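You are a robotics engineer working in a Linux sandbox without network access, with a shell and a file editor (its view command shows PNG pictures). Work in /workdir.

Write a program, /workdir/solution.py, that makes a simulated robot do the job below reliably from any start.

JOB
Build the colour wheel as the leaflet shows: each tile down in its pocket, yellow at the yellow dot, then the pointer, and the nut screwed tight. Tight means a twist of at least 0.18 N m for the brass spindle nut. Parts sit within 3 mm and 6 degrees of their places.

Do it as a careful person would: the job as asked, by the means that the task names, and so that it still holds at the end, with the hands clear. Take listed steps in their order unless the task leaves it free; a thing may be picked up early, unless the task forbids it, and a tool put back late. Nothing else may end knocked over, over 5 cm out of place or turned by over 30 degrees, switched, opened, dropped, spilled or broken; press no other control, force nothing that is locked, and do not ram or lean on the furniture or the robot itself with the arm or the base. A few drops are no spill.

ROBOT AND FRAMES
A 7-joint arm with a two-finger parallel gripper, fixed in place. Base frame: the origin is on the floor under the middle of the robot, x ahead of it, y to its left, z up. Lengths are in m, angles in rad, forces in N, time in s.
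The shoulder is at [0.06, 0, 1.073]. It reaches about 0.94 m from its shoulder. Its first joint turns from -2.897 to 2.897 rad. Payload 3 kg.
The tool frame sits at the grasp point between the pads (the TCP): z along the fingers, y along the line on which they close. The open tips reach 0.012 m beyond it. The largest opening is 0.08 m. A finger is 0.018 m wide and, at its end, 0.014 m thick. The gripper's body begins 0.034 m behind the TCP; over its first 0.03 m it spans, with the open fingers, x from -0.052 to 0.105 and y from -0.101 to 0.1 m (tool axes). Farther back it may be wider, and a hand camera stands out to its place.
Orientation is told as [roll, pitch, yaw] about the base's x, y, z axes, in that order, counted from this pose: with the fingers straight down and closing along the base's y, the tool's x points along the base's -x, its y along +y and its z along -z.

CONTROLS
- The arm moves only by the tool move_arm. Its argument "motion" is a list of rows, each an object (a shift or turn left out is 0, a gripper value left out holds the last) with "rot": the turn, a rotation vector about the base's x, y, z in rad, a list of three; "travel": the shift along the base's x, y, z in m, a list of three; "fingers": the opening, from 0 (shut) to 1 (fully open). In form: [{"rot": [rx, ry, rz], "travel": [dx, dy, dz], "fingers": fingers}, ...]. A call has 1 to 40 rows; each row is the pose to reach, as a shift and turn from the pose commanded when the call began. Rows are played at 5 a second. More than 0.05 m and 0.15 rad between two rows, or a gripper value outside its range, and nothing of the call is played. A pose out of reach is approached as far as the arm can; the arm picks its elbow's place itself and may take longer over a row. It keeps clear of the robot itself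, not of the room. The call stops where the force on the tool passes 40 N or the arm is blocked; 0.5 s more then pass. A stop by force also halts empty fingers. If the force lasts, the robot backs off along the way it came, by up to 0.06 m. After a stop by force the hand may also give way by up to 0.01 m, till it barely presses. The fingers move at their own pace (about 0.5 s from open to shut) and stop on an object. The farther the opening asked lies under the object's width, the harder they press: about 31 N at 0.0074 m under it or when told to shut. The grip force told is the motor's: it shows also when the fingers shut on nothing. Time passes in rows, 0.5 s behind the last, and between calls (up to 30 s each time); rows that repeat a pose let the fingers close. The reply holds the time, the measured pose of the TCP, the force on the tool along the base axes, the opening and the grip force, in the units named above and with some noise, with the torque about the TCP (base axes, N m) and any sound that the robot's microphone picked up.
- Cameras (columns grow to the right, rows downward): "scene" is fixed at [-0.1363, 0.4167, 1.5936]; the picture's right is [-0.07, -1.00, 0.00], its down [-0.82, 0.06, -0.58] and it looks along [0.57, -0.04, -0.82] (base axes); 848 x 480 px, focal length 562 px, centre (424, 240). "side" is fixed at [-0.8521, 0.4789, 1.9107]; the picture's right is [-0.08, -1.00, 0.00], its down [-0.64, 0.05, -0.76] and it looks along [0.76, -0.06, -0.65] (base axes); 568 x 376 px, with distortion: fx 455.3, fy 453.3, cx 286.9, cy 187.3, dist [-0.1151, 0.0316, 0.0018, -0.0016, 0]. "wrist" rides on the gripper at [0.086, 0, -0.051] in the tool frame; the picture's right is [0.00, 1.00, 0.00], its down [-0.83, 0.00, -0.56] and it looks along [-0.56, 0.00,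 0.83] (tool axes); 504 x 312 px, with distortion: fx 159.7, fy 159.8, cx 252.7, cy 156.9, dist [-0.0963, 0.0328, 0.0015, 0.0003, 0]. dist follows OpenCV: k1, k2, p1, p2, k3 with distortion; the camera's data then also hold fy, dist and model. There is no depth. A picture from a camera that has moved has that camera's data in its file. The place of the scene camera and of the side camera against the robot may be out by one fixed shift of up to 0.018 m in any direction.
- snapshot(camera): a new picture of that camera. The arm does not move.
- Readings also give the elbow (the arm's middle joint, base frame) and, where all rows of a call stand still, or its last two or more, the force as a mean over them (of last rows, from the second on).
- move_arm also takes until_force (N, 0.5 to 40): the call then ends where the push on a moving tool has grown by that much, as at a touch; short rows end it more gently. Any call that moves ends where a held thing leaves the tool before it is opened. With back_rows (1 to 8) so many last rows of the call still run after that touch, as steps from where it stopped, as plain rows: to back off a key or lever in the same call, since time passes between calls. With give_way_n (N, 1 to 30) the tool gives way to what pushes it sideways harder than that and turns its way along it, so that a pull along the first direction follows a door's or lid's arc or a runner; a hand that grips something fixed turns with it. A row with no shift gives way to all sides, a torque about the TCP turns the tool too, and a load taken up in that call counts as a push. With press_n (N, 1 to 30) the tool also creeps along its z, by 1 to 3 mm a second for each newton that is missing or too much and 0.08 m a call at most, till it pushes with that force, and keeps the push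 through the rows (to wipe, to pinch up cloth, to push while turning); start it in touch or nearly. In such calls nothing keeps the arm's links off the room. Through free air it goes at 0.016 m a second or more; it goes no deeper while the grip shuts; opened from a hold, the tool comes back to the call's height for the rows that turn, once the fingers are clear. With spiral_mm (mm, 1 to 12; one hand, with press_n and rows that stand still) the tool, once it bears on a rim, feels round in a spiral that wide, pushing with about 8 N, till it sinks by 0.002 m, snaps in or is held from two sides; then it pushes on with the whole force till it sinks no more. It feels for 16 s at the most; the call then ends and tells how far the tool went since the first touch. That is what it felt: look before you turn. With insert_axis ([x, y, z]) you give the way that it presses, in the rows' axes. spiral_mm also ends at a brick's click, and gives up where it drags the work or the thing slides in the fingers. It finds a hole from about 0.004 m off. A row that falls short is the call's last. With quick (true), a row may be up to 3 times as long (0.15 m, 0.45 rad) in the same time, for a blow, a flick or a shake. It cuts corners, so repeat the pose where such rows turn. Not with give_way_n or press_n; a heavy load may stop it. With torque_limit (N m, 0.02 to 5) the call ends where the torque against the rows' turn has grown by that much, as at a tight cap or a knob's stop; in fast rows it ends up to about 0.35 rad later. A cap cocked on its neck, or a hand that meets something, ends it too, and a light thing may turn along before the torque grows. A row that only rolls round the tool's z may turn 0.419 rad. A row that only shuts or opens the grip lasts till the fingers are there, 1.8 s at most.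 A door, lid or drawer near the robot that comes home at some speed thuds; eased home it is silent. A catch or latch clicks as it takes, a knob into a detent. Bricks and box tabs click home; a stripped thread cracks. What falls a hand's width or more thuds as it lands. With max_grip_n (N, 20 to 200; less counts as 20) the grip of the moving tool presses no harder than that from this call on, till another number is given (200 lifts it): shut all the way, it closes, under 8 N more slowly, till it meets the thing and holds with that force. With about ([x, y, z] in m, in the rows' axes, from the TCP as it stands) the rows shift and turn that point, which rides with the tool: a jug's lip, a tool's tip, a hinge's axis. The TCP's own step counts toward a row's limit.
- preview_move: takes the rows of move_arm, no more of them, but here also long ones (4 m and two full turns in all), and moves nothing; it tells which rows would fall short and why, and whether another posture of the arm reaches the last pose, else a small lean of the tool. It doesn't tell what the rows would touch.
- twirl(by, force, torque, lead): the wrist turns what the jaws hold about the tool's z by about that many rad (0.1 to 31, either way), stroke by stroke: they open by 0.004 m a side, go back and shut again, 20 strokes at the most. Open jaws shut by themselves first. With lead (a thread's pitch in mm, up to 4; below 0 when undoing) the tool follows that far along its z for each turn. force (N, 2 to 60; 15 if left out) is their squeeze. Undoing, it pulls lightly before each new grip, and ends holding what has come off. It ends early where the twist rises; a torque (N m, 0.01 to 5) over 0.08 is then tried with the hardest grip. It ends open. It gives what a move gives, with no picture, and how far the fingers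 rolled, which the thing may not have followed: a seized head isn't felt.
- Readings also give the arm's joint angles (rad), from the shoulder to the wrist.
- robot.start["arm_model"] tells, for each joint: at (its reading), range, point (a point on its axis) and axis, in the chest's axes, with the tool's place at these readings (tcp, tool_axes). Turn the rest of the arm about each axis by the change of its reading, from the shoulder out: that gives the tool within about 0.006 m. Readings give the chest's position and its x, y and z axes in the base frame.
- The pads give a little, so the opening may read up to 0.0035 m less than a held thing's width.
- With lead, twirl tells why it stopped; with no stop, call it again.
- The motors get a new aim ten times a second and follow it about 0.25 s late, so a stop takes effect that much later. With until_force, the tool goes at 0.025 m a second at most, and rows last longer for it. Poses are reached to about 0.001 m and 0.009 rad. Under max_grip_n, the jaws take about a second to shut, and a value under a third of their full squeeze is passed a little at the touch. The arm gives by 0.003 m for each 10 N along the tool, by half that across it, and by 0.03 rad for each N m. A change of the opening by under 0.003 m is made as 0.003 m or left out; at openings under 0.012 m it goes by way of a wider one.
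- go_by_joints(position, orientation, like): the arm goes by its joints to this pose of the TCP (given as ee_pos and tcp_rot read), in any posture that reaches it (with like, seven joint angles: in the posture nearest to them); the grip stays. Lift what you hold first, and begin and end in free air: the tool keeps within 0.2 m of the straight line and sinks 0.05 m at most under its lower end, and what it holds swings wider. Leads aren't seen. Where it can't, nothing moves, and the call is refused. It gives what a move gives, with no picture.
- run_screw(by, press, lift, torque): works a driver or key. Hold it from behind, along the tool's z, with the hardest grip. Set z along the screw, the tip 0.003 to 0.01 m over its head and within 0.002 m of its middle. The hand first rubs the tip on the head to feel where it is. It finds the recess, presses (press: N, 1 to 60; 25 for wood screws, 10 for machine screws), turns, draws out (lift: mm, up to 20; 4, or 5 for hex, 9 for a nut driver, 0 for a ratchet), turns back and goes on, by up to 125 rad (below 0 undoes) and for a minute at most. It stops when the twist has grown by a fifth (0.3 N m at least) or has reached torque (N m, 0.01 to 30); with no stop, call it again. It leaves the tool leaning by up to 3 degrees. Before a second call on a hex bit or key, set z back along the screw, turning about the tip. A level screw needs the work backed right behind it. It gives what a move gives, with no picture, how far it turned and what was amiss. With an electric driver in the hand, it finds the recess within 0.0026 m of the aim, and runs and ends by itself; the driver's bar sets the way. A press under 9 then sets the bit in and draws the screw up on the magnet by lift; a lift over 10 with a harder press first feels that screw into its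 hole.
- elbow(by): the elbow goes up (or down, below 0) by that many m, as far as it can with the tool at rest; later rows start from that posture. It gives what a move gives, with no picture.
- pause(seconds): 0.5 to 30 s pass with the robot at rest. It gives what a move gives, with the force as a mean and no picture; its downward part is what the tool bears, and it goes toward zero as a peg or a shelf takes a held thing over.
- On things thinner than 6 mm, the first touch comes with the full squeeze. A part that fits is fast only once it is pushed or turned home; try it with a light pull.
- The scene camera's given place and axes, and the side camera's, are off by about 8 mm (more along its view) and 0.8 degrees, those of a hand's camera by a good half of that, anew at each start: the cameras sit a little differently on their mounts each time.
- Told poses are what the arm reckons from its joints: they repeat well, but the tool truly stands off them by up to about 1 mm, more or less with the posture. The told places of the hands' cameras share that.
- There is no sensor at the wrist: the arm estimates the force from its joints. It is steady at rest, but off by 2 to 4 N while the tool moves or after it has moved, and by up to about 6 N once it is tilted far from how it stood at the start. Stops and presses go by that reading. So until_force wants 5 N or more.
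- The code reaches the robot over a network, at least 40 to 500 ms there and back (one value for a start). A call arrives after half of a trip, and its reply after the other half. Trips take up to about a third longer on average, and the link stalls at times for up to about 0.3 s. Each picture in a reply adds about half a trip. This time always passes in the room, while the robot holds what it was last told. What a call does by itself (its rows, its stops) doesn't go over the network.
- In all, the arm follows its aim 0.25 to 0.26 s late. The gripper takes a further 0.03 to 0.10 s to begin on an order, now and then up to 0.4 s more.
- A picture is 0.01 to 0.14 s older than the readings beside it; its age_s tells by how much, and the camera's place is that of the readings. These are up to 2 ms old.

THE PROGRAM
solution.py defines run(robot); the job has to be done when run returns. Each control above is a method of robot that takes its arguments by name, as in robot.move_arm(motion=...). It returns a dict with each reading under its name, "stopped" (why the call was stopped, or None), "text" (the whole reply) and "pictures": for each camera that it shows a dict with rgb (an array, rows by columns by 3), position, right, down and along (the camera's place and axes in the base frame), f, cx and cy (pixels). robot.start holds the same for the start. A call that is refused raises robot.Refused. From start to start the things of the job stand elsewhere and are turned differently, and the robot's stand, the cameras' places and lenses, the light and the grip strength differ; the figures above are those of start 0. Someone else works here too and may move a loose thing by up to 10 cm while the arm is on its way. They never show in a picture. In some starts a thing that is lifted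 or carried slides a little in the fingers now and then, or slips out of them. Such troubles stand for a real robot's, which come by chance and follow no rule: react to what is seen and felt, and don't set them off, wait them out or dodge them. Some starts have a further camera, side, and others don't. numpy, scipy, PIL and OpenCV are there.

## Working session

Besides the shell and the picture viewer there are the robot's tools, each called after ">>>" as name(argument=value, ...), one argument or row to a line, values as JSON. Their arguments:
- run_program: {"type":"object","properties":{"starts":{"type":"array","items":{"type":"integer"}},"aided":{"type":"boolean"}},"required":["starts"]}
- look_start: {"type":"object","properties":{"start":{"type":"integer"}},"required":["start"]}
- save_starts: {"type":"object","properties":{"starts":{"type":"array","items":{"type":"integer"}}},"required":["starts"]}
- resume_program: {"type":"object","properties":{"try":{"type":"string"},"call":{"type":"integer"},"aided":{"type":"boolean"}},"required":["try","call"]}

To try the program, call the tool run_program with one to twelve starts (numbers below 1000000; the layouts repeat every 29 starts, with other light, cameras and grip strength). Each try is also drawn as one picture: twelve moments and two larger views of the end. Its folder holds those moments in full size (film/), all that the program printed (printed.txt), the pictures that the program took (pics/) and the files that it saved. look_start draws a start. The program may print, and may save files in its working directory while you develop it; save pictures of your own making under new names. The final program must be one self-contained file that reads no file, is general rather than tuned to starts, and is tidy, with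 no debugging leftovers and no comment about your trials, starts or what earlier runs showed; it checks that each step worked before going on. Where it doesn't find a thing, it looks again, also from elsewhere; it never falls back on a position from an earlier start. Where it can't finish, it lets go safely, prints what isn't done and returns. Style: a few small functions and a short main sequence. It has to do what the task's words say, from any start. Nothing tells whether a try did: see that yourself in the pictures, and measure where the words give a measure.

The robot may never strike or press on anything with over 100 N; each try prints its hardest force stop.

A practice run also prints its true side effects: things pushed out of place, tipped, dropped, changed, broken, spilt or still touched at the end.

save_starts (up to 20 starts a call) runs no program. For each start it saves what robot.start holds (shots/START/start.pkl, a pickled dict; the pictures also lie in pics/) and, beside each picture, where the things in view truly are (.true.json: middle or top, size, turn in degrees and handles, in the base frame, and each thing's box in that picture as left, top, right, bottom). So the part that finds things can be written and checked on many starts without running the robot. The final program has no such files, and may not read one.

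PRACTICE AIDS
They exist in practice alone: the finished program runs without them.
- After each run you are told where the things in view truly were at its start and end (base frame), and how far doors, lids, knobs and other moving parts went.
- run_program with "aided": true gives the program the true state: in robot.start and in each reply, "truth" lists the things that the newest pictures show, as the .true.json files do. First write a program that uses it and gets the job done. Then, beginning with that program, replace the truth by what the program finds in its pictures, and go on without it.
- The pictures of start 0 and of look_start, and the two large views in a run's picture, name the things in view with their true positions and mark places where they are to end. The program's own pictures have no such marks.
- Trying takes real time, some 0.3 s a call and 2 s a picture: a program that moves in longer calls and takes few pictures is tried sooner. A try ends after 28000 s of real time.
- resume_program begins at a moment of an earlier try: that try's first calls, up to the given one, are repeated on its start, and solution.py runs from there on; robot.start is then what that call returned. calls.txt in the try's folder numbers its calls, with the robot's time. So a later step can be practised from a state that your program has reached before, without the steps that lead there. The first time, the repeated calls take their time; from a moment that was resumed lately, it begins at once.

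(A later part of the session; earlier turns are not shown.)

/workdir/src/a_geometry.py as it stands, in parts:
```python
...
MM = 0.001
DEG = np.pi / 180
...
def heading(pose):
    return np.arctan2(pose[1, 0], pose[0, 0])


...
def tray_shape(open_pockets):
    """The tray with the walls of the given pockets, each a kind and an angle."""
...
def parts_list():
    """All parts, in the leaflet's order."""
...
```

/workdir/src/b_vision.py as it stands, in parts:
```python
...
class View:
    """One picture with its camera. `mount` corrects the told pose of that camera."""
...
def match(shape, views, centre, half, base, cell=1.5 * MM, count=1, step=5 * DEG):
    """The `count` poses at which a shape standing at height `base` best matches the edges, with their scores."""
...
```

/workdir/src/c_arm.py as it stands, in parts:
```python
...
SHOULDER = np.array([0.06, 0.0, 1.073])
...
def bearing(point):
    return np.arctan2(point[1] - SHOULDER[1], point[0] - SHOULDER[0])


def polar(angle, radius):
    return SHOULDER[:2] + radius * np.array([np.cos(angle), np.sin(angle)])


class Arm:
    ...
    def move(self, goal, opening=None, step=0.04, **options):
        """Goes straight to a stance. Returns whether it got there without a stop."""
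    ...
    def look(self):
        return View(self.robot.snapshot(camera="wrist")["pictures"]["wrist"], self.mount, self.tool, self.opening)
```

```bash
cd /workdir; cat src/b_vision.py; cat src/c_arm.py; cat t13.py
```

```text
# ---------------------------------------------------------------- pictures

class View:
    """One picture with its camera. `mount` corrects the told pose of that camera."""

    def __init__(self, picture, mount=np.eye(4), tool=None, opening=0.0):
        self.rgb, self.tool = picture["rgb"], tool
        self.focus = np.array([picture["f"], picture.get("fy", picture["f"])])
        self.centre = np.array([picture["cx"], picture["cy"]])
        self.lens = np.asarray(picture.get("dist", np.zeros(5)), float)
        self.told = np.eye(4)
        axes = np.c_[picture["right"], picture["down"], picture["along"]]
        self.told[:3, :3], self.told[:3, 3] = Rotation.from_matrix(axes).as_matrix(), picture["position"]
        self.remount(mount)
        self.smooth = cv2.GaussianBlur(cv2.cvtColor(self.rgb.astype(np.float32), cv2.COLOR_RGB2YCrCb), (0, 0), 0.5)
        self.opening = opening

    def remount(self, mount):
        self.pose = self.told @ mount
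        self.eye = self.pose[:3, 3]
        self.unblocked = None

    def project(self, points):
        local = (points - self.eye) @ self.pose[:3, :3]
        depth = np.maximum(local[..., 2], 1e-4)
        x, y = np.clip(local[..., 0] / depth, -2.5, 2.5), np.clip(local[..., 1] / depth, -2.5, 2.5)
        k1, k2, p1, p2, k3 = self.lens
        r2 = x * x + y * y
        gain = 1 + r2 * (k1 + r2 * (k2 + r2 * k3))
        return self.centre + self.focus * np.stack([x * gain + 2 * p1 * x * y + p2 * (r2 + 2 * x * x),
                                                    y * gain + 2 * p2 * x * y + p1 * (r2 + 2 * y * y)], -1)

    def rays(self, pixels):
        """Unit lines of sight through the pixels, in the base frame."""
        flat = cv2.undistortPointsIter((pixels.astype(float) - self.centre)[:, None] / self.focus, np.eye(3),
                                       self.lens, None, None, (cv2.TERM_CRITERIA_COUNT, 30, 0))[:, 0]
        rays = np.c_[flat, np.ones(len(flat))] @ self.pose[:3, :3].T
        return rays / np.linalg.norm(rays, axis=1)[:, None]

    def shows(self, pixels):
        """Which pixels lie in the picture and beside the fingers."""
        if self.unblocked is None:
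            self.unblocked = np.pad(np.ones(np.subtract(self.rgb.shape[:2], 8), np.uint8), 4)
            for piece in [] if self.tool is None else finger_pieces(self.opening):
                hull = cv2.convexHull(self.project(apply(self.tool, piece)).round().astype(np.int32))
                cv2.fillConvexPoly(self.unblocked, hull, 0)
            self.unblocked = cv2.erode(self.unblocked, np.ones((5, 5), np.uint8))
        index = np.clip(pixels.round().astype(int), 0, np.array(self.rgb.shape[1::-1]) - 1)
        return self.unblocked[index[..., 1], index[..., 0]] > 0


def finger_pieces(opening):
    """The corners of convex pieces that cover both fingers, in the tool frame."""
    cuts = [(12, 9, 0, 14), (-8, 9, 0, 16), (-26, 11, 5, 27), (-40, 11, 0, 28)]  # z, half x, inner and outer y
    for side, pair in itertools.product((-1, 1), zip(cuts, cuts[1:])):
        yield np.array([[x * MM, side * (opening / 2 + y * MM), z * MM]
                        for z, half, inner, outer in pair for x in (-half, half) for y in (inner, outer)])


def sample(image, pixels, method=cv2.INTER_LINEAR):
    pixels = pixels.astype(np.float32)
    return cv2.remap(image, pixels[..., 0], pixels[..., 1], method, borderMode=cv2.BORDER_REPLICATE)


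def in_sight(view, shape, pose, points, blockers=()):
    """Which of a thing's points are hidden neither by itself, the fingers nor the blockers."""
    world = apply(pose, points)
    clear = view.shows(view.project(world))
    for solid in shape.solids:
        clear &= ~solid.hides(points, apply(inverse(pose), view.eye))
    for other, other_pose in blockers:
        local = inverse(other_pose)
        for solid in other.solids:
            clear &= ~solid.hides(apply(local, world), apply(local, view.eye), 0.8 * MM)
    return clear


def find_edges(view, shape, pose, reach, blockers):
    """For the visible edge samples: their points, image normals, the picture's edges and which were found."""
    edges = shape.edges[in_sight(view, shape, pose, shape.edges[:, :3], blockers)]
    points, faces, rise, wall = edges[:, :3], edges[:, 3:6], edges[:, 6], edges[:, 7] > 0
    pixels = view.project(apply(pose, points))
    along = view.project(apply(pose, points + 0.1 * MM * np.cross(UP, faces))) - pixels
    along /= np.linalg.norm(along, axis=1)[:, None] + 1e-12
    normals = np.c_[-along[:, 1], along[:, 0]]
    width = ((view.project(apply(pose, points + rise[:, None] * UP)) - pixels) * normals).sum(1)
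    facing = ((apply(inverse(pose), view.eye) - points) * faces).sum(1) > 0
    thin = abs(width) < 2.5
    keep = np.where(wall, facing & ~thin, ~(facing & thin & (rise < 0)))
    if not keep.any():
        return points[keep], normals[keep], pixels[keep], keep[keep]
    points, pixels, along, normals, width, wall = (a[keep] for a in (points, pixels, along, normals, width, wall))
    steps = np.arange(-reach - 1, reach + 1.01, 0.25)
    across = pixels[:, None] + steps[:, None] * normals[:, None]
    profile = sum(sample(view.smooth, across + k * along[:, None], cv2.INTER_CUBIC) for k in (-0.8, 0, 0.8)) / 3
    slope, steps = profile[:, 4:] - profile[:, :-4], steps[3:-3]
    strength = np.where(wall[:, None], -slope[..., 0] * np.sign(width)[:, None], np.linalg.norm(slope, axis=2))
    before, middle, after = strength[:, :-2], strength[:, 1:-1], strength[:, 2:]
    score = ((middle >= before) & (middle > after)) * middle * np.exp(-0.5 * (steps / reach) ** 2)
    best = np.arange(len(points)), score.argmax(1)
    bend = np.minimum(before[best] - 2 * middle[best] + after[best], -1e-6)
    offset = steps[best[1]] + np.clip(0.125 * (before[best] - after[best]) / bend, -0.25, 0.25)
    return points, normals, pixels + offset[:, None] * normals, score[best] > 4


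def fit(shape, pose, views, slack, reaches=(3, 2, 1.5, 1.2), blockers=(), mount_slack=None):
    """Moves a shape till its edges lie on the pictures' edges. Returns the pose and the share that agrees.

    `slack` is how far the pose may plausibly be off, as x, y, z, roll, pitch, yaw in its own frame.
    With `mount_slack`, the camera's mount is fitted too, and the views are left corrected.
    """
    mount = inverse(views[0].told) @ views[0].pose
    slack = np.r_[slack, np.zeros(6) if mount_slack is None else mount_slack]
    free, change = np.flatnonzero(slack), np.zeros(12)

    def misses(trial):
        moved = pose @ frame(*trial[:6])
        if mount_slack is not None:
            remounted = mount @ frame(*trial[6:])
            for view in views:
                view.remount(remounted)
        return np.concatenate([((view.project(apply(moved, points)) - edge) * normals).sum(1)
                               for view, (points, normals, edge, _) in zip(views, seen)])

    for reach in reaches:
        seen = [find_edges(view, shape, pose @ frame(*change[:6]), reach, blockers) for view in views]
        found = np.concatenate([s[3] for s in seen])
        if found.sum() < 12:
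            return pose, 0.0
        slopes = np.array([misses(change + 1e-5 * np.eye(12)[i]) for i in free]).T
        miss, step = misses(change), np.zeros(len(free))
        slopes = (slopes - miss[:, None]) / 1e-5
        for scale in reach * np.array([1, 0.6, 0.4, 0.3, 0.25, 0.25]):
            weights = found / (1 + ((miss + slopes @ step) / scale) ** 2) / (2 * scale) ** 2
            step = -np.linalg.solve((slopes.T * weights) @ slopes + np.diag(slack[free] ** -2.0),
                                    (slopes.T * weights) @ miss + change[free] / slack[free] ** 2)
        change[free] += step
        miss = misses(change)
    return pose @ frame(*change[:6]), np.mean(found & (abs(miss) < 0.6))


def ground_grid(centre, half, cell, z):
    """Points on a level square; rows run along y and columns along x."""
    steps = np.arange(-half, half + cell / 2, cell)
    x, y = np.meshgrid(centre[0] + steps, centre[1] + steps)
    return np.dstack([x, y, np.full_like(x, z)])


def edge_directions(views, grid):
    """The pictures' edges as they would lie on the grid, each as a vector at twice its angle."""
    total, weight = 0, 1e-6
    for view in views:
        pixels = view.project(grid)
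        image = cv2.GaussianBlur(sample(view.smooth, pixels), (0, 0), 0.7)
        slope = cv2.Sobel(image, -1, 1, 0) + 1j * cv2.Sobel(image, -1, 0, 1)
        doubled = (slope ** 2).sum(2)
        sight = view.eye - grid
        worth = view.shows(pixels) * (sight[..., 2] / (sight ** 2).sum(2)) ** 3
        total, weight = total + worth * doubled / (abs(doubled) + 30 ** 2), weight + worth
    return total / weight


def match(shape, views, centre, half, base, cell=1.5 * MM, count=1, step=5 * DEG):
    """The `count` poses at which a shape standing at height `base` best matches the edges, with their scores."""
    size = int(np.hypot(*shape.key[:, :2].T).max() / cell) + 2
    grid = ground_grid(centre, half + size * cell, cell, base + shape.key[0, 2])
    field = edge_directions(views, grid)
    parts = [np.ascontiguousarray(p, np.float32) for p in (field.real, field.imag)]
    best = best_yaw = 0
    for yaw in np.arange(0, 2 * np.pi / shape.symmetry - 1e-6, step):
        cells = (turned(shape.key[:, :2], yaw) / cell).round().astype(int) + size
        kernel = np.zeros((2 * size + 1, 2 * size + 1), complex)
        np.add.at(kernel, (cells[:, 1], cells[:, 0]), ((shape.key[:, 3] + 1j * shape.key[:, 4]) * np.exp(1j * yaw)) ** 2)
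        score = (cv2.filter2D(parts[0], -1, kernel.real) + cv2.filter2D(parts[1], -1, kernel.imag)) / len(cells)
        best_yaw, best = np.where(score > best, yaw, best_yaw), np.maximum(score, best)
    best, best_yaw, grid = (a[size:-size, size:-size].copy() for a in (best, best_yaw, grid))
    found = []
    for _ in range(count):
        peak = np.unravel_index(best.argmax(), best.shape)
        found.append((frame(*grid[peak][:2], base, yaw=best_yaw[peak]), best[peak]))
        cv2.circle(best, (int(peak[1]), int(peak[0])), int(12 * MM / cell), 0, -1)
    return found


# ---------------------------------------------------------------- the arm

SHOULDER = np.array([0.06, 0.0, 1.073])
FINGERS_DOWN = np.diag([-1.0, 1.0, -1.0, 1.0])
MAX_OPENING = 0.08
WIND_RANGE = (-1.8, 3.45)  # the tool's yaw less the arm's bearing that the last joint allows


def tool_pose(stance):
    return frame(*stance) @ FINGERS_DOWN


def bearing(point):
    return np.arctan2(point[1] - SHOULDER[1], point[0] - SHOULDER[0])


def polar(angle, radius):
    return SHOULDER[:2] + radius * np.array([np.cos(angle), np.sin(angle)])


class Arm:
    def __init__(self, robot):
        self.robot, self.reading, self.mount = robot, robot.start, np.eye(4)
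        self.aim = np.zeros(6)
        self.aim[5] = bearing(self.reading["ee_pos"]) - self.reading["joint angles"][6]
        self.aim = self.stance

    @property
    def stance(self):
        stance = np.r_[self.reading["ee_pos"], self.reading["tcp_rot"]]
        stance[5] = self.aim[5] + wrap(stance[5] - self.aim[5])
        return stance

    @property
    def tool(self):
        return tool_pose(self.stance)

    @property
    def opening(self):
        return self.reading["width"]

    def move(self, goal, opening=None, step=0.04, **options):
        """Goes straight to a stance. Returns whether it got there without a stop."""
        start, goal = self.aim.copy(), np.array(goal, float)
        count = int(max(np.linalg.norm(goal[:3] - start[:3]) / step, abs(goal[3:] - start[3:]).sum() / 0.14)) + 1
        path = np.linspace(start, goal, count + 1)[1:]
        for leg in np.array_split(path, (count + 19) // 20):
            rows = [self.row(stance, opening) for stance in leg]
            self.reading, self.aim = self.robot.move_arm(motion=rows, **options), leg[-1].copy()
            if self.reading["stopped"]:
                self.aim = self.stance
                return False
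        return True

    def row(self, stance, opening):
        turn = (frame(*stance) @ inverse(frame(*self.aim)))[:3, :3]
        row = {"travel": (stance[:3] - self.aim[:3]).tolist(), "rot": Rotation.from_matrix(turn).as_rotvec().tolist()}
        return row if opening is None else {**row, "fingers": float(np.clip(opening / MAX_OPENING, 0, 1))}

    def look(self):
        return View(self.robot.snapshot(camera="wrist")["pictures"]["wrist"], self.mount, self.tool, self.opening)

from lib import *
import pickle,time
F,cal=pickle.load(open('frames.pkl','rb'))
parts=parts_list(); tray=tray_shape([(p.shape.kind,heading(p.seat)) for p in parts[:18]])
for i in range(29):
    s=pickle.load(open(f'shots/{i}/start.pkl','rb')); o=[]
    for cam in ('scene','side'):
        t=time.time(); m=match(tray,[View(s['pictures'][cam])],[0.3,0],0.7,0.74,3*MM,4,10*DEG); c=m[0][0]
        o.append((((c[:2,3]-F[i][:2])*1000).round().tolist(),round(np.degrees(wrap(heading(c)-F[i][2],2*np.pi/3))),[round(float(x[1]),2) for x in m]))
    print(i,o,round(time.time()-t,1))
```

```bash
cd /workdir; cat exp_head.py; cat solution.py | tail -60; cat geo.py; ls runs/*; ls shots/0 shots/0/pics
```

```text
import numpy as np, pickle, time
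from scipy.spatial.transform import Rotation as Rot
R0=np.diag([-1.,1,-1])
def pose(r): return np.array(r['ee_pos']), Rot.from_euler('xyz',r['tcp_rot']).as_matrix()@R0
def ori(yaw,pitch=0): return (Rot.from_euler('z',yaw)*Rot.from_euler('y',pitch)).as_matrix()@R0
class A:
    def __init__(s,robot): s.robot=robot; s.r=robot.start; s.p,s.R=pose(s.r); s.log=[]
    def say(s,tag):
        p,R=pose(s.r); r=s.r
        print(tag,'t',r['time'],'p',np.round(p,4),'err',np.round((p-s.p)*1000,1),np.round(Rot.from_matrix(R@s.R.T).as_rotvec()*1000),'F',r['force'],'M',r['torque'],'w',r['width'],r['finger_force'],r['stopped'] or '',[k+':'+str(r[k]) for k in r if k not in ('stopped','text','time','ee_pos','tcp_rot','force','torque','width','finger_force','joint angles','elbow','chest position','chest axes','pictures',"joints allow a turn about the tool's z of")])
    def go(s,p,R=None,f=None,step=0.04,hold=0,tag='go',**kw):
        R=s.R if R is None else R; p=np.array(p,float)
        d=p-s.p; w=Rot.from_matrix(R@s.R.T).as_rotvec()
        n=int(max(np.linalg.norm(d)/step,np.linalg.norm(w)/0.14))+1
        rows=[dict(travel=(d*min(1,(i+1)/n)).tolist(),rot=(w*min(1,(i+1)/n)).tolist()) for i in range(n+hold)]
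        if f is not None:
            for r in rows: r['fingers']=f/0.08
        s.r=s.robot.move_arm(motion=rows,**kw); s.p,s.R=p,R; s.say(tag)
        if s.r['stopped']: s.p,s.R=pose(s.r)
    def snap(s,cam='wrist'):
        r=s.robot.snapshot(camera=cam); r['pictures'][cam]['reply']=s.r; s.log.append(r); print('snap',len(s.log)-1)
        pickle.dump(s.log,open('log.pkl','wb'))
import numpy as np, pickle, time
from scipy.spatial.transform import Rotation as Rot
R0=np.diag([-1.,1,-1])
def pose(r): return np.array(r['ee_pos']), Rot.from_euler('xyz',r['tcp_rot']).as_matrix()@R0
def ori(yaw,pitch=0): return (Rot.from_euler('z',yaw)*Rot.from_euler('y',pitch)).as_matrix()@R0
class A:
    def __init__(s,robot): s.robot=robot; s.r=robot.start; s.p,s.R=pose(s.r); s.log=[]
    def say(s,tag):
        p,R=pose(s.r); r=s.r
        print(tag,'t',r['time'],'p',np.round(p,4),'err',np.round((p-s.p)*1000,1),np.round(Rot.from_matrix(R@s.R.T).as_rotvec()*1000),'F',r['force'],'M',r['torque'],'w',r['width'],r['finger_force'],r['stopped'] or '',[k+':'+str(r[k]) for k in r if k not in ('stopped','text','time','ee_pos','tcp_rot','force','torque','width','finger_force','joint angles','elbow','chest position','chest axes','pictures',"joints allow a turn about the tool's z of")])
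    def go(s,p,R=None,f=None,step=0.04,hold=0,tag='go',**kw):
        R=s.R if R is None else R; p=np.array(p,float)
        d=p-s.p; w=Rot.from_matrix(R@s.R.T).as_rotvec()
        n=int(max(np.linalg.norm(d)/step,np.linalg.norm(w)/0.14))+1
        rows=[dict(travel=(d*min(1,(i+1)/n)).tolist(),rot=(w*min(1,(i+1)/n)).tolist()) for i in range(n+hold)]
        if f is not None:
            for r in rows: r['fingers']=f/0.08
        s.r=s.robot.move_arm(motion=rows,**kw); s.p,s.R=p,R; s.say(tag)
        if s.r['stopped']: s.p,s.R=pose(s.r)
    def snap(s,cam='wrist'):
        r=s.robot.snapshot(camera=cam); r['pictures'][cam]['reply']=s.r; s.log.append(r); print('snap',len(s.log)-1)
        pickle.dump(s.log,open('log.pkl','wb'))
def run(robot):
    a=A(robot); y=0.785; c=np.array([0.474,0.3327]); U=lambda t:np.array([np.cos(t),np.sin(t)])
    t=np.radians(40.2); k=np.array([0.3045,0.4367])
    a.go([0.4,0.25,0.87],ori(t),f=0.035); a.go([*k,0.8]); a.go([*k,0.768]); a.go(a.p,f=0,tag='shut'); a.go([*k,0.85])
    b=y+np.radians(30); q=c+0.092*U(b)
    a.go([*q,0.85],ori(b)); a.go([*q,0.801])
    for off,dy in (((0,0),0),((1,0),0),((1.5,0),0),((2,0),0),((3,0),0),((0,1.5),0),((0,2.5),0),((0,0),0.05),((0,0),0.1)):
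        p=q+(off[0]*U(b)+off[1]*U(b+np.pi/2))/1000
        a.go([*p,0.801],ori(b+dy),tag=f'--{off} {dy}'); a.go([*p,0.787],until_force=7,step=0.002,tag='ins')
        if a.r['ee_pos'][2]>0.792 and off[0]>=2:
            a.go(a.p,hold=3,press_n=8,spiral_mm=4,tag='spiral'); print(a.r['text']); a.p,a.R=pose(a.r)
        a.go([*a.p[:2],0.801])
    p=q+0.0*U(b); a.go([*p,0.801],ori(b)); a.go([*p,0.791]); a.snap()
    for i in range(1,6): a.go([*(p-0.0012*i*U(b+np.pi/2)),0.791],hold=2,tag='push')
    a.go([*p,0.791]); a.go([*p,0.801]); a.snap()
import pickle,numpy as np,cv2
from scipy.spatial.transform import Rotation as Rot
from scipy.optimize import least_squares
def cam(p,d=np.zeros(6)):
    R=np.c_[p['right'],p['down'],p['along']]; R=Rot.from_matrix(R).as_matrix()
    return R@Rot.from_rotvec(d[3:6]).as_matrix(), p['position']+R@d[:3]
def proj(p,X,d=np.zeros(6)):
    R,t=cam(p,d); Q=(X-t)@R; x=Q[...,0]/Q[...,2]; y=Q[...,1]/Q[...,2]
    k=p.get('dist',np.zeros(5)); r2=x*x+y*y; g=1+k[0]*r2+k[1]*r2*r2
    xd=x*g+2*k[2]*x*y+k[3]*(r2+2*x*x); yd=y*g+k[2]*(r2+2*y*y)+2*k[3]*x*y
    return np.stack([p['f']*xd+p['cx'],p.get('fy',p['f'])*yd+p['cy']],-1)
def rect(p,c,a,z,half,res,d=np.zeros(6)):
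    g=np.arange(-half,half,res); U,V=np.meshgrid(g,-g)
    X=np.stack([c[0]+U*np.cos(a)-V*np.sin(a),c[1]+U*np.sin(a)+V*np.cos(a),U*0+z],-1)
    uv=proj(p,X,d).astype(np.float32)
    return cv2.remap(p['rgb'],uv[...,0],uv[...,1],cv2.INTER_CUBIC)
runs/003_start0:
calls.txt
film
film.png
log.pkl
pics
printed.txt
solution.py

runs/004_start0:
calls.txt
film
film.png
log.pkl
pics
printed.txt
solution.py

runs/005_start0:
calls.txt
film
film.png
log.pkl
pics
printed.txt
solution.py

runs/006_start0:
calls.txt
film
film.png
log.pkl
pics
printed.txt
solution.py
shots/0:
pics
start.pkl

shots/0/pics:
000_scene.json
000_scene.png
000_scene.true.json
000_side.json
000_side.png
000_side.true.json
000_wrist.json
000_wrist.png
000_wrist.true.json
```

View /workdir/shots/26/pics/000_scene.png

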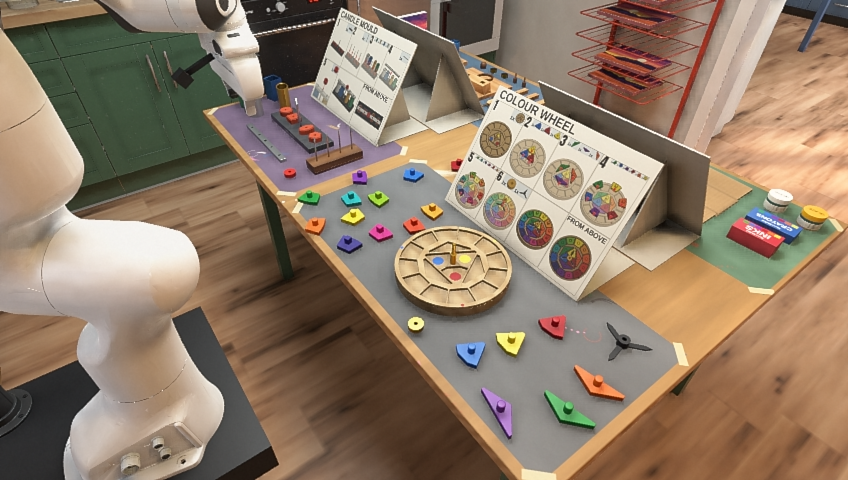

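View /workdir/start0/pics/000_scene.png

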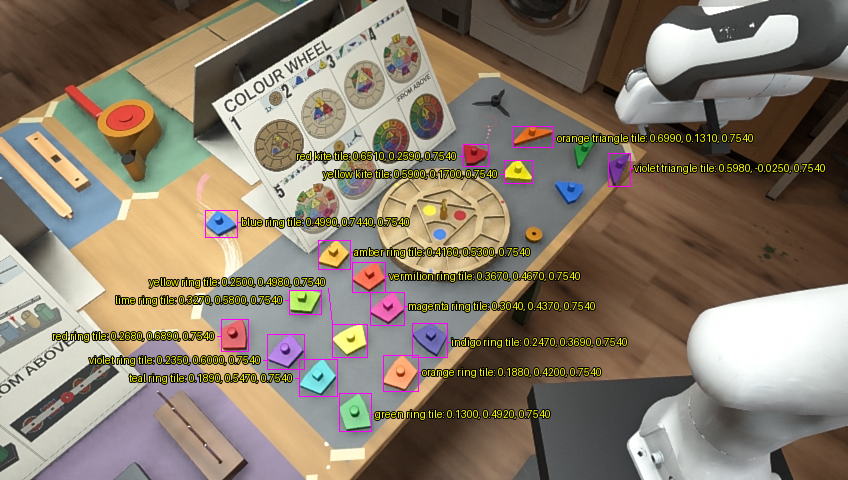

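```bash
cd /workdir; cat shots/0/pics/000_scene.true.json | head -c 2500; echo; python3 -c "
import pickle
s=pickle.load(open('shots/0/start.pkl','rb'))
print(s.keys()); print(s['arm_model']); print(s['text'])
F,cal=pickle.load(open('frames.pkl','rb'))
import numpy as np
for i in range(29): print(i,np.round(F[i],3))
"; cat runs/005_start0/printed.txt | cut -c1-260
```

```text
{"time_s": 0.0, "things": [{"name": "yellow ring tile", "centre": [0.25, 0.498, 0.754], "size": [0.054, 0.038, 0.028], "yaw": -63.0, "tilt": 0, "foot_top_z": [0.74, 0.768], "box": [332, 324, 367, 357]}, {"name": "amber ring tile", "centre": [0.416, 0.53, 0.754], "size": [0.054, 0.038, 0.028], "yaw": -36.0, "tilt": 0, "foot_top_z": [0.74, 0.768], "box": [318, 240, 350, 269]}, {"name": "orange ring tile", "centre": [0.188, 0.42, 0.754], "size": [0.054, 0.038, 0.028], "yaw": -37.0, "tilt": 0, "foot_top_z": [0.74, 0.768], "box": [383, 355, 418, 391]}, {"name": "vermilion ring tile", "centre": [0.367, 0.467, 0.754], "size": [0.054, 0.038, 0.028], "yaw": -53.0, "tilt": 0, "foot_top_z": [0.74, 0.768], "box": [352, 262, 385, 292]}, {"name": "red ring tile", "centre": [0.268, 0.689, 0.754], "size": [0.054, 0.038, 0.028], "yaw": -167.0, "tilt": 0, "foot_top_z": [0.74, 0.768], "box": [221, 319, 248, 351]}, {"name": "magenta ring tile", "centre": [0.304, 0.437, 0.754], "size": [0.054, 0.038, 0.028], "yaw": -50.0, "tilt": 0, "foot_top_z": [0.74, 0.768], "box": [370, 292, 404, 325]}, {"name": "violet ring tile", "centre": [0.235, 0.6, 0.754], "size": [0.054, 0.038, 0.028], "yaw": -39.0, "tilt": 0, "foot_top_z": [0.74, 0.768], "box": [267, 334, 304, 369]}, {"name": "indigo ring tile", "centre": [0.247, 0.369, 0.754], "size": [0.054, 0.038, 0.028], "yaw": 44.0, "tilt": 0, "foot_top_z": [0.74, 0.768], "box": [412,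 323, 447, 357]}, {"name": "blue ring tile", "centre": [0.499, 0.744, 0.754], "size": [0.054, 0.038, 0.028], "yaw": -132.0, "tilt": 0, "foot_top_z": [0.74, 0.768], "box": [205, 210, 237, 237]}, {"name": "teal ring tile", "centre": [0.189, 0.547, 0.754], "size": [0.054, 0.038, 0.028], "yaw": -40.0, "tilt": 0, "foot_top_z": [0.74, 0.768], "box": [299, 359, 337, 396]}, {"name": "green ring tile", "centre": [0.13, 0.492, 0.754], "size": [0.054, 0.038, 0.028], "yaw": -160.0, "tilt": 0, "foot_top_z": [0.74, 0.768], "box": [339, 393, 371, 431]}, {"name": "lime ring tile", "centre": [0.327, 0.58, 0.754], "size": [0.054, 0.038, 0.028], "yaw": -98.0, "tilt": 0, "foot_top_z": [0.74, 0.768], "box": [289, 290, 321, 314]}, {"name": "yellow kite tile", "centre": [0.59, 0.17, 0.754], "size": [0.056, 0.052, 0.028], "yaw": 140.0, "tilt": 0, "foot_top_z": [0.74, 0.768], "box": [504, 160, 532, 183]}, {"name": "orange triangle tile", "centre": [0.699, 0.131, 0.754], "size": [0.09, 0.031, 0.028], "yaw": -71.0, "tilt": 0, "foot_top_z": [0.74, 0.768], "box": [513, 126, 553, 147]}, {"name
dict_keys(['stopped', 'text', 'time', 'ee_pos', 'tcp_rot', 'force', 'torque', 'width', 'finger_force', 'joint angles', 'elbow', 'chest position', 'chest axes', 'pictures', 'arm_model'])
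{'at': [-0.00646, -0.36408, -0.01117, 2.68327, -0.00593, 0.82153, -0.01204], 'range': [[-2.86234, 2.86234], [-1.72788, 1.72788], [-2.86234, 2.86234], [0.10472, 3.03687], [-2.86234, 2.86234], [-0.57596, 3.12414], [-3.64774, 2.07694]], 'point': [[0.06, 0.0, 0.0], [0.06, 0.0, 0.0], [-0.0525, 0.0007, 0.2953], [0.0245, -0.0007, 0.3247], [0.362, -0.0056, 0.1238], [0.362, -0.0056, 0.1238], [0.4501, -0.0068, 0.0169]], 'axis': [[0.0, 0.0, 1.0], [0.0064, 1.0, 0.0], [-0.3561, 0.0023, 0.9344], [0.0169, 0.9999, 0.004], [0.7328, -0.0097, -0.6804], [0.0129, 0.9999, -0.0003], [0.0009, -0.0004, -1.0]], 'slides': [False, False, False, False, False, False, False], 'tcp': [0.4502, -0.0068, -0.0831], 'tool_axes': [[-1.0, 0.0008, -0.0009], [0.0008, 1.0, -0.0004], [0.0009, -0.0004, -1.0]]}
time: 0.0
ee_pos: [0.4502, -0.0067, 0.9899]
tcp_rot: [0.0, -0.002, 0.0]
force: [0.0, 0.0, 0.0]
torque: [0.0, 0.0, 0.0]
width: 0.0799
finger_force: 0.2
joint angles: [-0.007, -0.365, -0.01, 2.683, -0.005, 0.822, -0.012]
elbow: [0.0251, -0.001, 1.3981]
chest position: [-0.0, -0.0001, 1.0731]
chest axes: [[1.0, 0.0, 0.0], [0.0, 1.0, 0.0], [0.0, 0.0, 1.0]]
0 [0.47  0.33  0.763]
1 [0.53  0.416 0.775]
2 [0.601 0.132 0.774]
3 [0.496 0.305 0.766]
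4 [ 0.616 -0.027 -0.019]
5 [ 0.515 -0.148 -0.007]
6 [0.531 0.339 0.769]
7 [0.446 0.443 0.78 ]
8 [0.471 0.405 0.772]
9 [0.427 0.373 0.775]
10 [0.46  0.341 0.768]
11 [ 0.67   0.    -0.005]
12 [0.563 0.386 0.776]
13 [0.435 0.372 0.778]
14 [0.464 0.273 0.78 ]
15 [ 0.671 -0.048 -0.013]
16 [0.53  0.344 0.775]
17 [0.506 0.365 0.763]
18 [0.463 0.343 0.783]
19 [0.46  0.273 0.771]
20 [0.47  0.405 0.77 ]
21 [ 0.72  -0.042 -0.01 ]
22 [0.398 0.333 0.773]
23 [0.567 0.306 0.783]
24 [0.462 0.407 0.784]
25 [0.505 0.372 0.764]
26 [ 0.62   0.017 -0.007]
27 [0.429 0.378 0.784]
28 [0.529 0.341 0.761]
go t 2.6 p [0.7001 0.1505 0.8498] err [ 0.1  0.5 -0.2] [-3.  4. -3.] F [-1.1, -0.8, -0.2] M [0.13, -0.09, 0.01] w 0.0399 0.0  []
go t 4.0 p [0.804  0.1903 0.801 ] err [0.4 0.  1. ] [0. 0. 1.] F [-1.5, 0.0, 0.5] M [0.05, -0.2, 0.09] w 0.0399 0.0  []
snap 0
go t 5.2 p [0.804  0.1905 0.7601] err [0.4 0.2 1.1] [-1. -3. -1.] F [0.0, -0.6, 1.0] M [0.1, 0.04, -0.03] w 0.0399 0.1  []
shut t 6.2 p [0.8034 0.1903 0.7586] err [-0.2  0.  -0.4] [-1. -3. -1.] F [0.5, -0.2, 0.8] M [0.08, 0.1, 0.0] w 0.0205 30.6  ['mean force:[0.36, -0.25, 0.66]']
go t 7.0 p [0.8027 0.1901 0.7893] err [-0.9 -0.2 -0.7] [ 0.  0. -1.] F [-0.2, 0.1, 0.6] M [0.02, 0.07, 0.03] w 0.0205 30.6  []
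snap 1
go t 8.9 p [0.6495 0.1494 0.8698] err [-0.5 -0.6 -0.2] [ 1. -2. -1.] F [1.2, 0.7, -0.3] M [-0.02, 0.13, 0.01] w 0.0205 31.2  []
go t 11.7 p [0.4742 0.3324 0.8698] err [ 0.2 -0.3 -0.2] [-2.  1. -6.] F [0.4, 0.9, 0.9] M [-0.04, 0.05, 0.09] w 0.0205 30.7  []
snap 2
go t 12.7 p [0.4738 0.3324 0.8461] err [-0.2 -0.3  0.1] [-2. -1.  2.] F [0.4, 0.3, 2.0] M [0.1, 0.05, 0.16] w 0.0205 30.7  []
snap 3
ins t 14.1 p [0.4738 0.3325 0.8423] err [-0.2 -0.2  0.3] [-2.  1.  1.] F [0.5, -0.5, 1.4] M [0.2, 0.11, 0.18] w 0.0205 31.2  ['mean force:[0.39, -0.6, 1.3]']
ins t 15.3 p [0.474  0.3323 0.8393] err [ 0.  -0.4  0.3] [-2.  1.  1.] F [-0.6, 0.8, 2.0] M [0.03, 0.04, 0.14] w 0.0205 30.5  ['mean force:[-0.4, 0.79, 1.82]']
ins t 16.6 p [0.4737 0.3322 0.8356] err [-0.3 -0.5 -0.4] [-2.  1.  1.] F [-0.5, 0.3, 1.2] M [0.08, 0.03, 0.08] w 0.0205 30.7  ['mean force:[-0.61, 0.31, 0.97]']
ins t 17.8 p [0.4739 0.332  0.8329] err [-0.1 -0.7 -0.1] [-2.  1.  2.] F [-1.2, 0.6, 1.8] M [0.08, -0.03, 0.09] w 0.0205 30.9  ['mean force:[-0.88, 0.58, 1.69]']
ins t 19.0 p [0.4737 0.3327 0.8277] err [-0.3  0.  -0.3] [-2.  1.  1.] F [0.1, 0.0, 0.6] M [0.09, 0.07, 0.11] w 0.0205 31.1  ['mean force:[0.3, 0.2, 0.36]']
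ins t 20.4 p [0.4739 0.3328 0.8222] err [-0.1  0.1  0.2] [-2.  1.  1.] F [0.6, 0.9, 0.6] M [0.06, 0.07, 0.08] w 0.0205 30.9  ['mean force:[0.61, 0.91, 0.47]']
ins t 21.6 p [0.4739 0.3325 0.8166] err [-0.1 -0.2 -0.4] [-2.  1.  2.] F [0.3, 0.1, 1.2] M [0.12, 0.05, 0.09] w 0.0205 31.0  ['mean force:[0.48, 0.14, 1.02]']
ins t 22.9 p [0.474  0.3326 0.8152] err [ 0.  -0.1  0.2] [-2.  1.  1.] F [0.0, 0.5, 1.6] M [0.11, 0.04, 0.09] w 0.0205 30.7  ['mean force:[0.02, 0.35, 1.55]']
ins t 24.1 p [0.4739 0.3327 0.8132] err [-0.1  0.   0.2] [-2.  1.  2.] F [0.1, 0.3, 1.2] M [0.12, 0.07, 0.07] w 0.0205 31.3  ['mean force:[0.1, 0.38, 1.19]']
ins t 25.3 p [0.4739 0.3327 0.8123] err [-0.1  0.   0.3] [-2.  1.  1.] F [-0.9, 0.4, 1.2] M [0.06, -0.04, 0.06] w 0.0205 30.7  ['mean force:[-0.94, 0.35, 1.19]']
ins t 26.5 p [0.474  0.3327 0.8121] err [0.  0.  1.1] [-2. -1.  1.] F [-0.8, 0.3, 3.5] M [0.08, -0.04, 0.08] w 0.0205 30.9  ['mean force:[-0.91, 0.25, 3.17]']
ins t 27.7 p [0.474  0.3327 0.8121] err [0.  0.  2.1] [-2. -1.  2.] F [-1.4, -0.1, 6.4] M [0.06, -0.03, 0.09] w 0.0205 31.1  ['mean force:[-1.61, -0.34, 6.47]']
snap 4
go t 29.3 p [0.4738 0.3326 0.812 ] err [-0.2 -0.1  2. ] [-2.  1.  1.] F [-1.0, 0.6, 1.4] M [0.05, -0.05, 0.09] w 0.0353 0.1  ['mean force:[-1.03, 0.55, 1.48]']
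go t 30.3 p [0.4735 0.3323 0.8697] err [-0.5 -0.4 -0.3] [-2.  1.  1.] F [0.2, -0.2, -1.2] M [0.03, 0.03, 0.0] w 0.0353 0.1  []
snap 5
go t 32.1 p [0.4393 0.1688 0.8701] err [ 0.1 -0.6  0.1] [ 4.  0. -4.] F [-0.4, 1.6, -0.4] M [-0.13, 0.04, 0.07] w 0.0502 0.0  []
go t 33.1 p [0.4394 0.1691 0.79  ] err [ 0.2 -0.3  0. ] [-2.  1.  0.] F [0.6, 0.1, 0.4] M [0.03, 0.13, 0.14] w 0.0502 0.0  []
snap 6
go t 34.1 p [0.4398 0.1692 0.7581] err [ 0.6 -0.2  0.1] [0. 0. 0.] F [-0.5, -0.3, 1.0] M [0.09, 0.02, -0.01] w 0.0502 0.2  []
snap 7
shut t 35.3 p [0.439  0.1691 0.7578] err [-0.2 -0.3 -0.2] [0. 0. 0.] F [0.2, -0.6, 0.6] M [0.13, 0.09, 0.01] w 0.0284 31.4  ['mean force:[0.21, -0.54, 0.72]']
go t 36.1 p [0.4388 0.1687 0.7897] err [-0.4 -0.7 -0.3] [-2.  1.  0.] F [-0.2, -0.5, -1.3] M [0.12, 0.01, 0.04] w 0.0284 31.0  []
snap 8
go t 37.3 p [0.4388 0.1699 0.8696] err [-0.4  0.5 -0.4] [-2.  1.  0.] F [0.8, 0.2, -2.6] M [0.02, 0.17, 0.12] w 0.0284 31.2  []
go t 39.1 p [0.4741 0.3326 0.8694] err [ 0.1 -0.1 -0.6] [-5.  5. -0.] F [-0.5, -0.6, -0.5] M [0.11, -0.06, 0.1] w 0.0284 31.1  []
snap 9
go t 40.1 p [0.4735 0.3326 0.8462] err [-0.5 -0.1  0.2] [ 1. -4.  1.] F [-0.1, 0.0, 0.5] M [0.05, 0.17, 0.16] w 0.0284 30.7  []
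snap 10
nut t 41.5 p [0.4738 0.3323 0.8418] err [-0.2 -0.4 -0.2] [-0. -3. -1.] F [-1.0, -0.8, 0.6] M [0.09, 0.06, 0.1] w 0.0284 30.8  ['mean force:[-0.53, -0.65, 0.65]']
nut t 42.7 p [0.474  0.3324 0.8402] err [ 0.  -0.3  0.2] [-0. -3. -1.] F [-0.6, 0.5, 0.4] M [-0.04, 0.1, 0.13] w 0.0284 30.9  ['mean force:[-0.52, 0.42, 0.51]']
nut t 43.9 p [0.4739 0.3321 0.8389] err [-0.1 -0.6 -0.1] [-0. -3. -1.] F [0.6, 0.5, 0.3] M [-0.06, 0.25, 0.1] w 0.0284 31.2  ['mean force:[0.55, 0.54, 0.24]']
nut t 45.1 p [0.4739 0.3324 0.8378] err [-0.1 -0.3 -0.2] [-0. -3. -1.] F [0.0, 1.1, 1.3] M [-0.13, 0.21, 0.09] w 0.0284 31.1  ['mean force:[0.21, 1.21, 1.16]']
nut t 46.3 p [0.4739 0.3324 0.8366] err [-0.1 -0.3 -0.4] [-0. -3. -1.] F [-0.4, 0.3, 0.4] M [-0.06, 0.18, 0.11] w 0.0284 31.0  ['mean force:[-0.19, 0.6, 0.66]']
nut t 47.5 p [0.4739 0.3324 0.8366] err [-0.1 -0.3  0.6] [-0. -3. -1.] F [-0.1, 0.3, 0.5] M [-0.06, 0.2, 0.11] w 0.0284 30.9  ['mean force:[-0.12, 0.41, 0.57]']
nut t 48.8 p [0.4736 0.3322 0.8354] err [-0.4 -0.5  0.4] [ 1. -1. -0.] F [-1.3, 0.8, 0.5] M [0.0, 0.13, 0.14] w 0.0281 31.0  ['mean force:[-1.2, 0.73, 0.43]']
snap 11
snap 12
twirl t 77.6 p [0.4739 0.3324 0.8347] err [0. 0. 0.] [0. 0. 0.] F [-1.0, 1.3, -0.5] M [-0.1, -0.02, 0.11] w 0.0436 0.0  ['mean force:[-0.89, 1.36, -0.61]', 'fingers rolled:6.301', 'strokes:4']
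time: 77.6
ee_pos: [0.4739, 0.3324, 0.8347]
tcp_rot: [0.002, 0.007, 0.758]
force: [-1.0, 1.3, -0.5]
mean force: [-0.89, 1.36, -0.61]
torque: [-0.1, -0.02, 0.11]
width: 0.0436
finger_force: 0.0
joint angles: [0.654, 0.36, 0.021, 2.283, -0.016, 0.508, -0.072]
elbow: [0.2081, 0.1159, 1.3399]
chest position: [-0.0, -0.0001, 1.0731]
chest axes: [[1.0, 0.0, 0.0], [0.0, 1.0, 0.0], [0.0, 0.0, 1.0]]
fingers rolled: 6.301
strokes: 4
snap 13
twirl t 106.2 p [0.4734 0.3327 0.8339] err [0. 0. 0.] [0. 0. 0.] F [-0.8, 0.8, 0.5] M [-0.02, -0.02, 0.04] w 0.0426 0.1  ['mean force:[-0.68, 0.63, 0.63]', 'fingers rolled:6.301', 'strokes:4']

snap 14
twirl t 134.7 p [0.4737 0.3316 0.8324] err [0. 0. 0.] [0. 0. 0.] F [-0.3, 0.2, -0.7] M [0.01, -0.02, 0.02] w 0.0426 0.1  ['mean force:[-0.34, 0.28, -0.66]', 'fingers rolled:6.301', 'strokes:4']

snap 15
twirl t 163.7 p [0.4738 0.3315 0.8303] err [0. 0. 0.] [0. 0. 0.] F [0.2, 0.6, 1.0] M [-0.05, 0.05, 0.05] w 0.0426 0.0  ['mean force:[0.17, 0.52, 0.64]', 'fingers rolled:6.301', 'strokes:4']

snap 16
twirl t 223.8 p [0.4728 0.3309 0.828 ] err [0. 0. 0.] [0. 0. 0.] F [-0.1, 0.2, -0.5] M [0.0, 0.01, 0.02] w 0.0429 0.1 the twist at the wrist rose to the torque asked for ['mean force:[-0.21, 0.37, -0.38]', 'fingers rolled:12.619', 'strokes:7']
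time: 223.8
ee_pos: [0.4728, 0.3309, 0.828]
tcp_rot: [-0.004, 0.024, 1.325]
force: [-0.1, 0.2, -0.5]
mean force: [-0.21, 0.37, -0.38]
torque: [0.0, 0.01, 0.02]
width: 0.0429
finger_force: 0.1
joint angles: [0.665, 0.374, 0.012, 2.281, -0.045, 0.504, -0.609]
elbow: [0.21, 0.119, 1.337]
chest position: [-0.0, -0.0001, 1.0731]
chest axes: [[1.0, 0.0, 0.0], [0.0, 1.0, 0.0], [0.0, 0.0, 1.0]]
fingers rolled: 12.619
strokes: 7
stopped: the twist at the wrist rose to the torque asked for
snap 17
go t 225.0 p [0.4728 0.3309 0.828 ] err [0. 0. 0.] [0. 0. 0.] F [-0.3, 0.3, -0.5] M [-0.01, -0.02, 0.03] w 0.0498 0.0  ['mean force:[-0.31, 0.34, -0.42]']
go t 226.0 p [0.4727 0.331  0.8682] err [-0.1  0.1  0.2] [ 1. -1.  0.] F [-0.7, 0.0, -0.7] M [-0.06, -0.02, 0.16] w 0.0498 0.0  []
snap 18
```

```bash
cd /workdir; df -h . | tail -1; free -g | head -2; ls runs/005_start0/pics | head -8; cat runs/005_start0/pics/$(ls runs/005_start0/pics | grep json | tail -1); echo; head -c 700 runs/005_start0/calls.txt; python3 -c "
import pickle,numpy as np
L=pickle.load(open('runs/005_start0/log.pkl','rb'))
print(L[0].keys(), L[0]['pictures']['wrist'].keys()); print(L[0]['text'])
import cv2,scipy; print(cv2.__version__,scipy.__version__,np.__version__)
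"; python3 --version
```

```text
/dev/vda        252G  1.6G   80G   2% /
               total        used        free      shared  buff/cache   available
Mem:               3           0           3           0           0           3
000_scene.json
000_scene.png
000_side.json
000_side.png
000_wrist.json
000_wrist.png
003_wrist.json
003_wrist.png
{"position": [0.4519, 0.2485, 0.9208], "right": [-0.9696, 0.2444, -0.0049], "down": [0.2026, 0.8149, 0.543], "along": [0.1367, 0.5255, -0.8397], "f": 159.7, "cx": 252.7, "cy": 156.9, "fy": 159.8, "dist": [-0.0963, 0.0328, 0.0015, 0.0003, 0], "model": "radial", "age_s": 0.021}
1 2.6 s move_arm
2 4.0 s move_arm
3 4.1 s snapshot
4 5.2 s move_arm
5 6.2 s move_arm
6 7.0 s move_arm
7 7.1 s snapshot
8 8.9 s move_arm
9 11.7 s move_arm
10 11.8 s snapshot
11 12.7 s move_arm
12 12.8 s snapshot
13 14.1 s move_arm
14 15.3 s move_arm
15 16.6 s move_arm
16 17.8 s move_arm
17 19.0 s move_arm
18 20.4 s move_arm
19 21.6 s move_arm
20 22.9 s move_arm
21 24.1 s move_arm
22 25.3 s move_arm
23 26.5 s move_arm
24 27.7 s move_arm
25 27.8 s snapshot
26 29.3 s move_arm
27 30.3 s move_arm
28 30.4 s snapshot
29 32.1 s move_arm
30 33.1 s move_arm
31 33.2 s snapshot
32 34.1 s move_arm
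33 34.2 s snapshot
34 35.3 s move_arm
35 36.1 s move_arm
36 36.2 s snapshot
37 37.3 s move_arm
38 39.1 s movedict_keys(['stopped', 'text', 'taken', 'pictures']) dict_keys(['position', 'right', 'down', 'along', 'f', 'cx', 'cy', 'fy', 'dist', 'model', 'age_s', 'rgb', 'reply'])
taken
4.12.0 1.16.1 2.3.5
Python 3.13.15
```

```bash
cd /workdir; cat > exp1.py <<'EOF'

def run(robot):
    arm = Arm(robot)
    parts = parts_list(); shape = tray_shape([(p.shape.kind, heading(p.seat)) for p in parts[:18]])
    tray = match(shape, [View(robot.start["pictures"]["scene"])], [0.3, 0], 0.7, 0.74, 3 * MM, 1, 10 * DEG)[0][0]
    b0 = bearing(tray[:, 3]); r0 = np.linalg.norm(tray[:2, 3] - SHOULDER[:2])
    def go(b, r, z, pitch, wind, look=True):
        ok = arm.move([*polar(b, r), z, 0, pitch, b + wind], 0.08)
        print(ok, arm.reading["time"], np.round(arm.stance - arm.aim, 4), arm.reading["joint angles"], arm.reading["elbow"], arm.reading["force"], arm.reading["stopped"])
        if look: arm.look()
    arm.move(arm.aim + [0, 0, 0.07, 0, 0, 0])
    for d in (-0.7, -0.35, 0, 0.35, 0.7): go(b0 + d, 0.42, 1.06, 0.25, 0)
    go(b0 + 0.7, 0.5, 1.14, 0, np.pi, False)
    for d in (0.6, 0.3, 0, -0.3, -0.6): go(b0 + d, 0.70, 1.14, 0.6, np.pi)
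    go(b0, r0 - 0.1, 1.1, 0, np.pi, False)
    go(b0, r0 - 0.05, 0.93, 0.45, np.pi)
    go(b0 - 0.1, r0 - 0.06, 0.90, 0.0, np.pi / 2)
    go(b0, r0 - 0.1, 0.90, 0.4, 0)
    go(b0 + 0.1, r0 - 0.06, 0.90, 0.0, -np.pi / 2)
EOF
cat src/a_geometry.py src/b_vision.py src/c_arm.py exp1.py > solution.py
```

```text
(no output)
```

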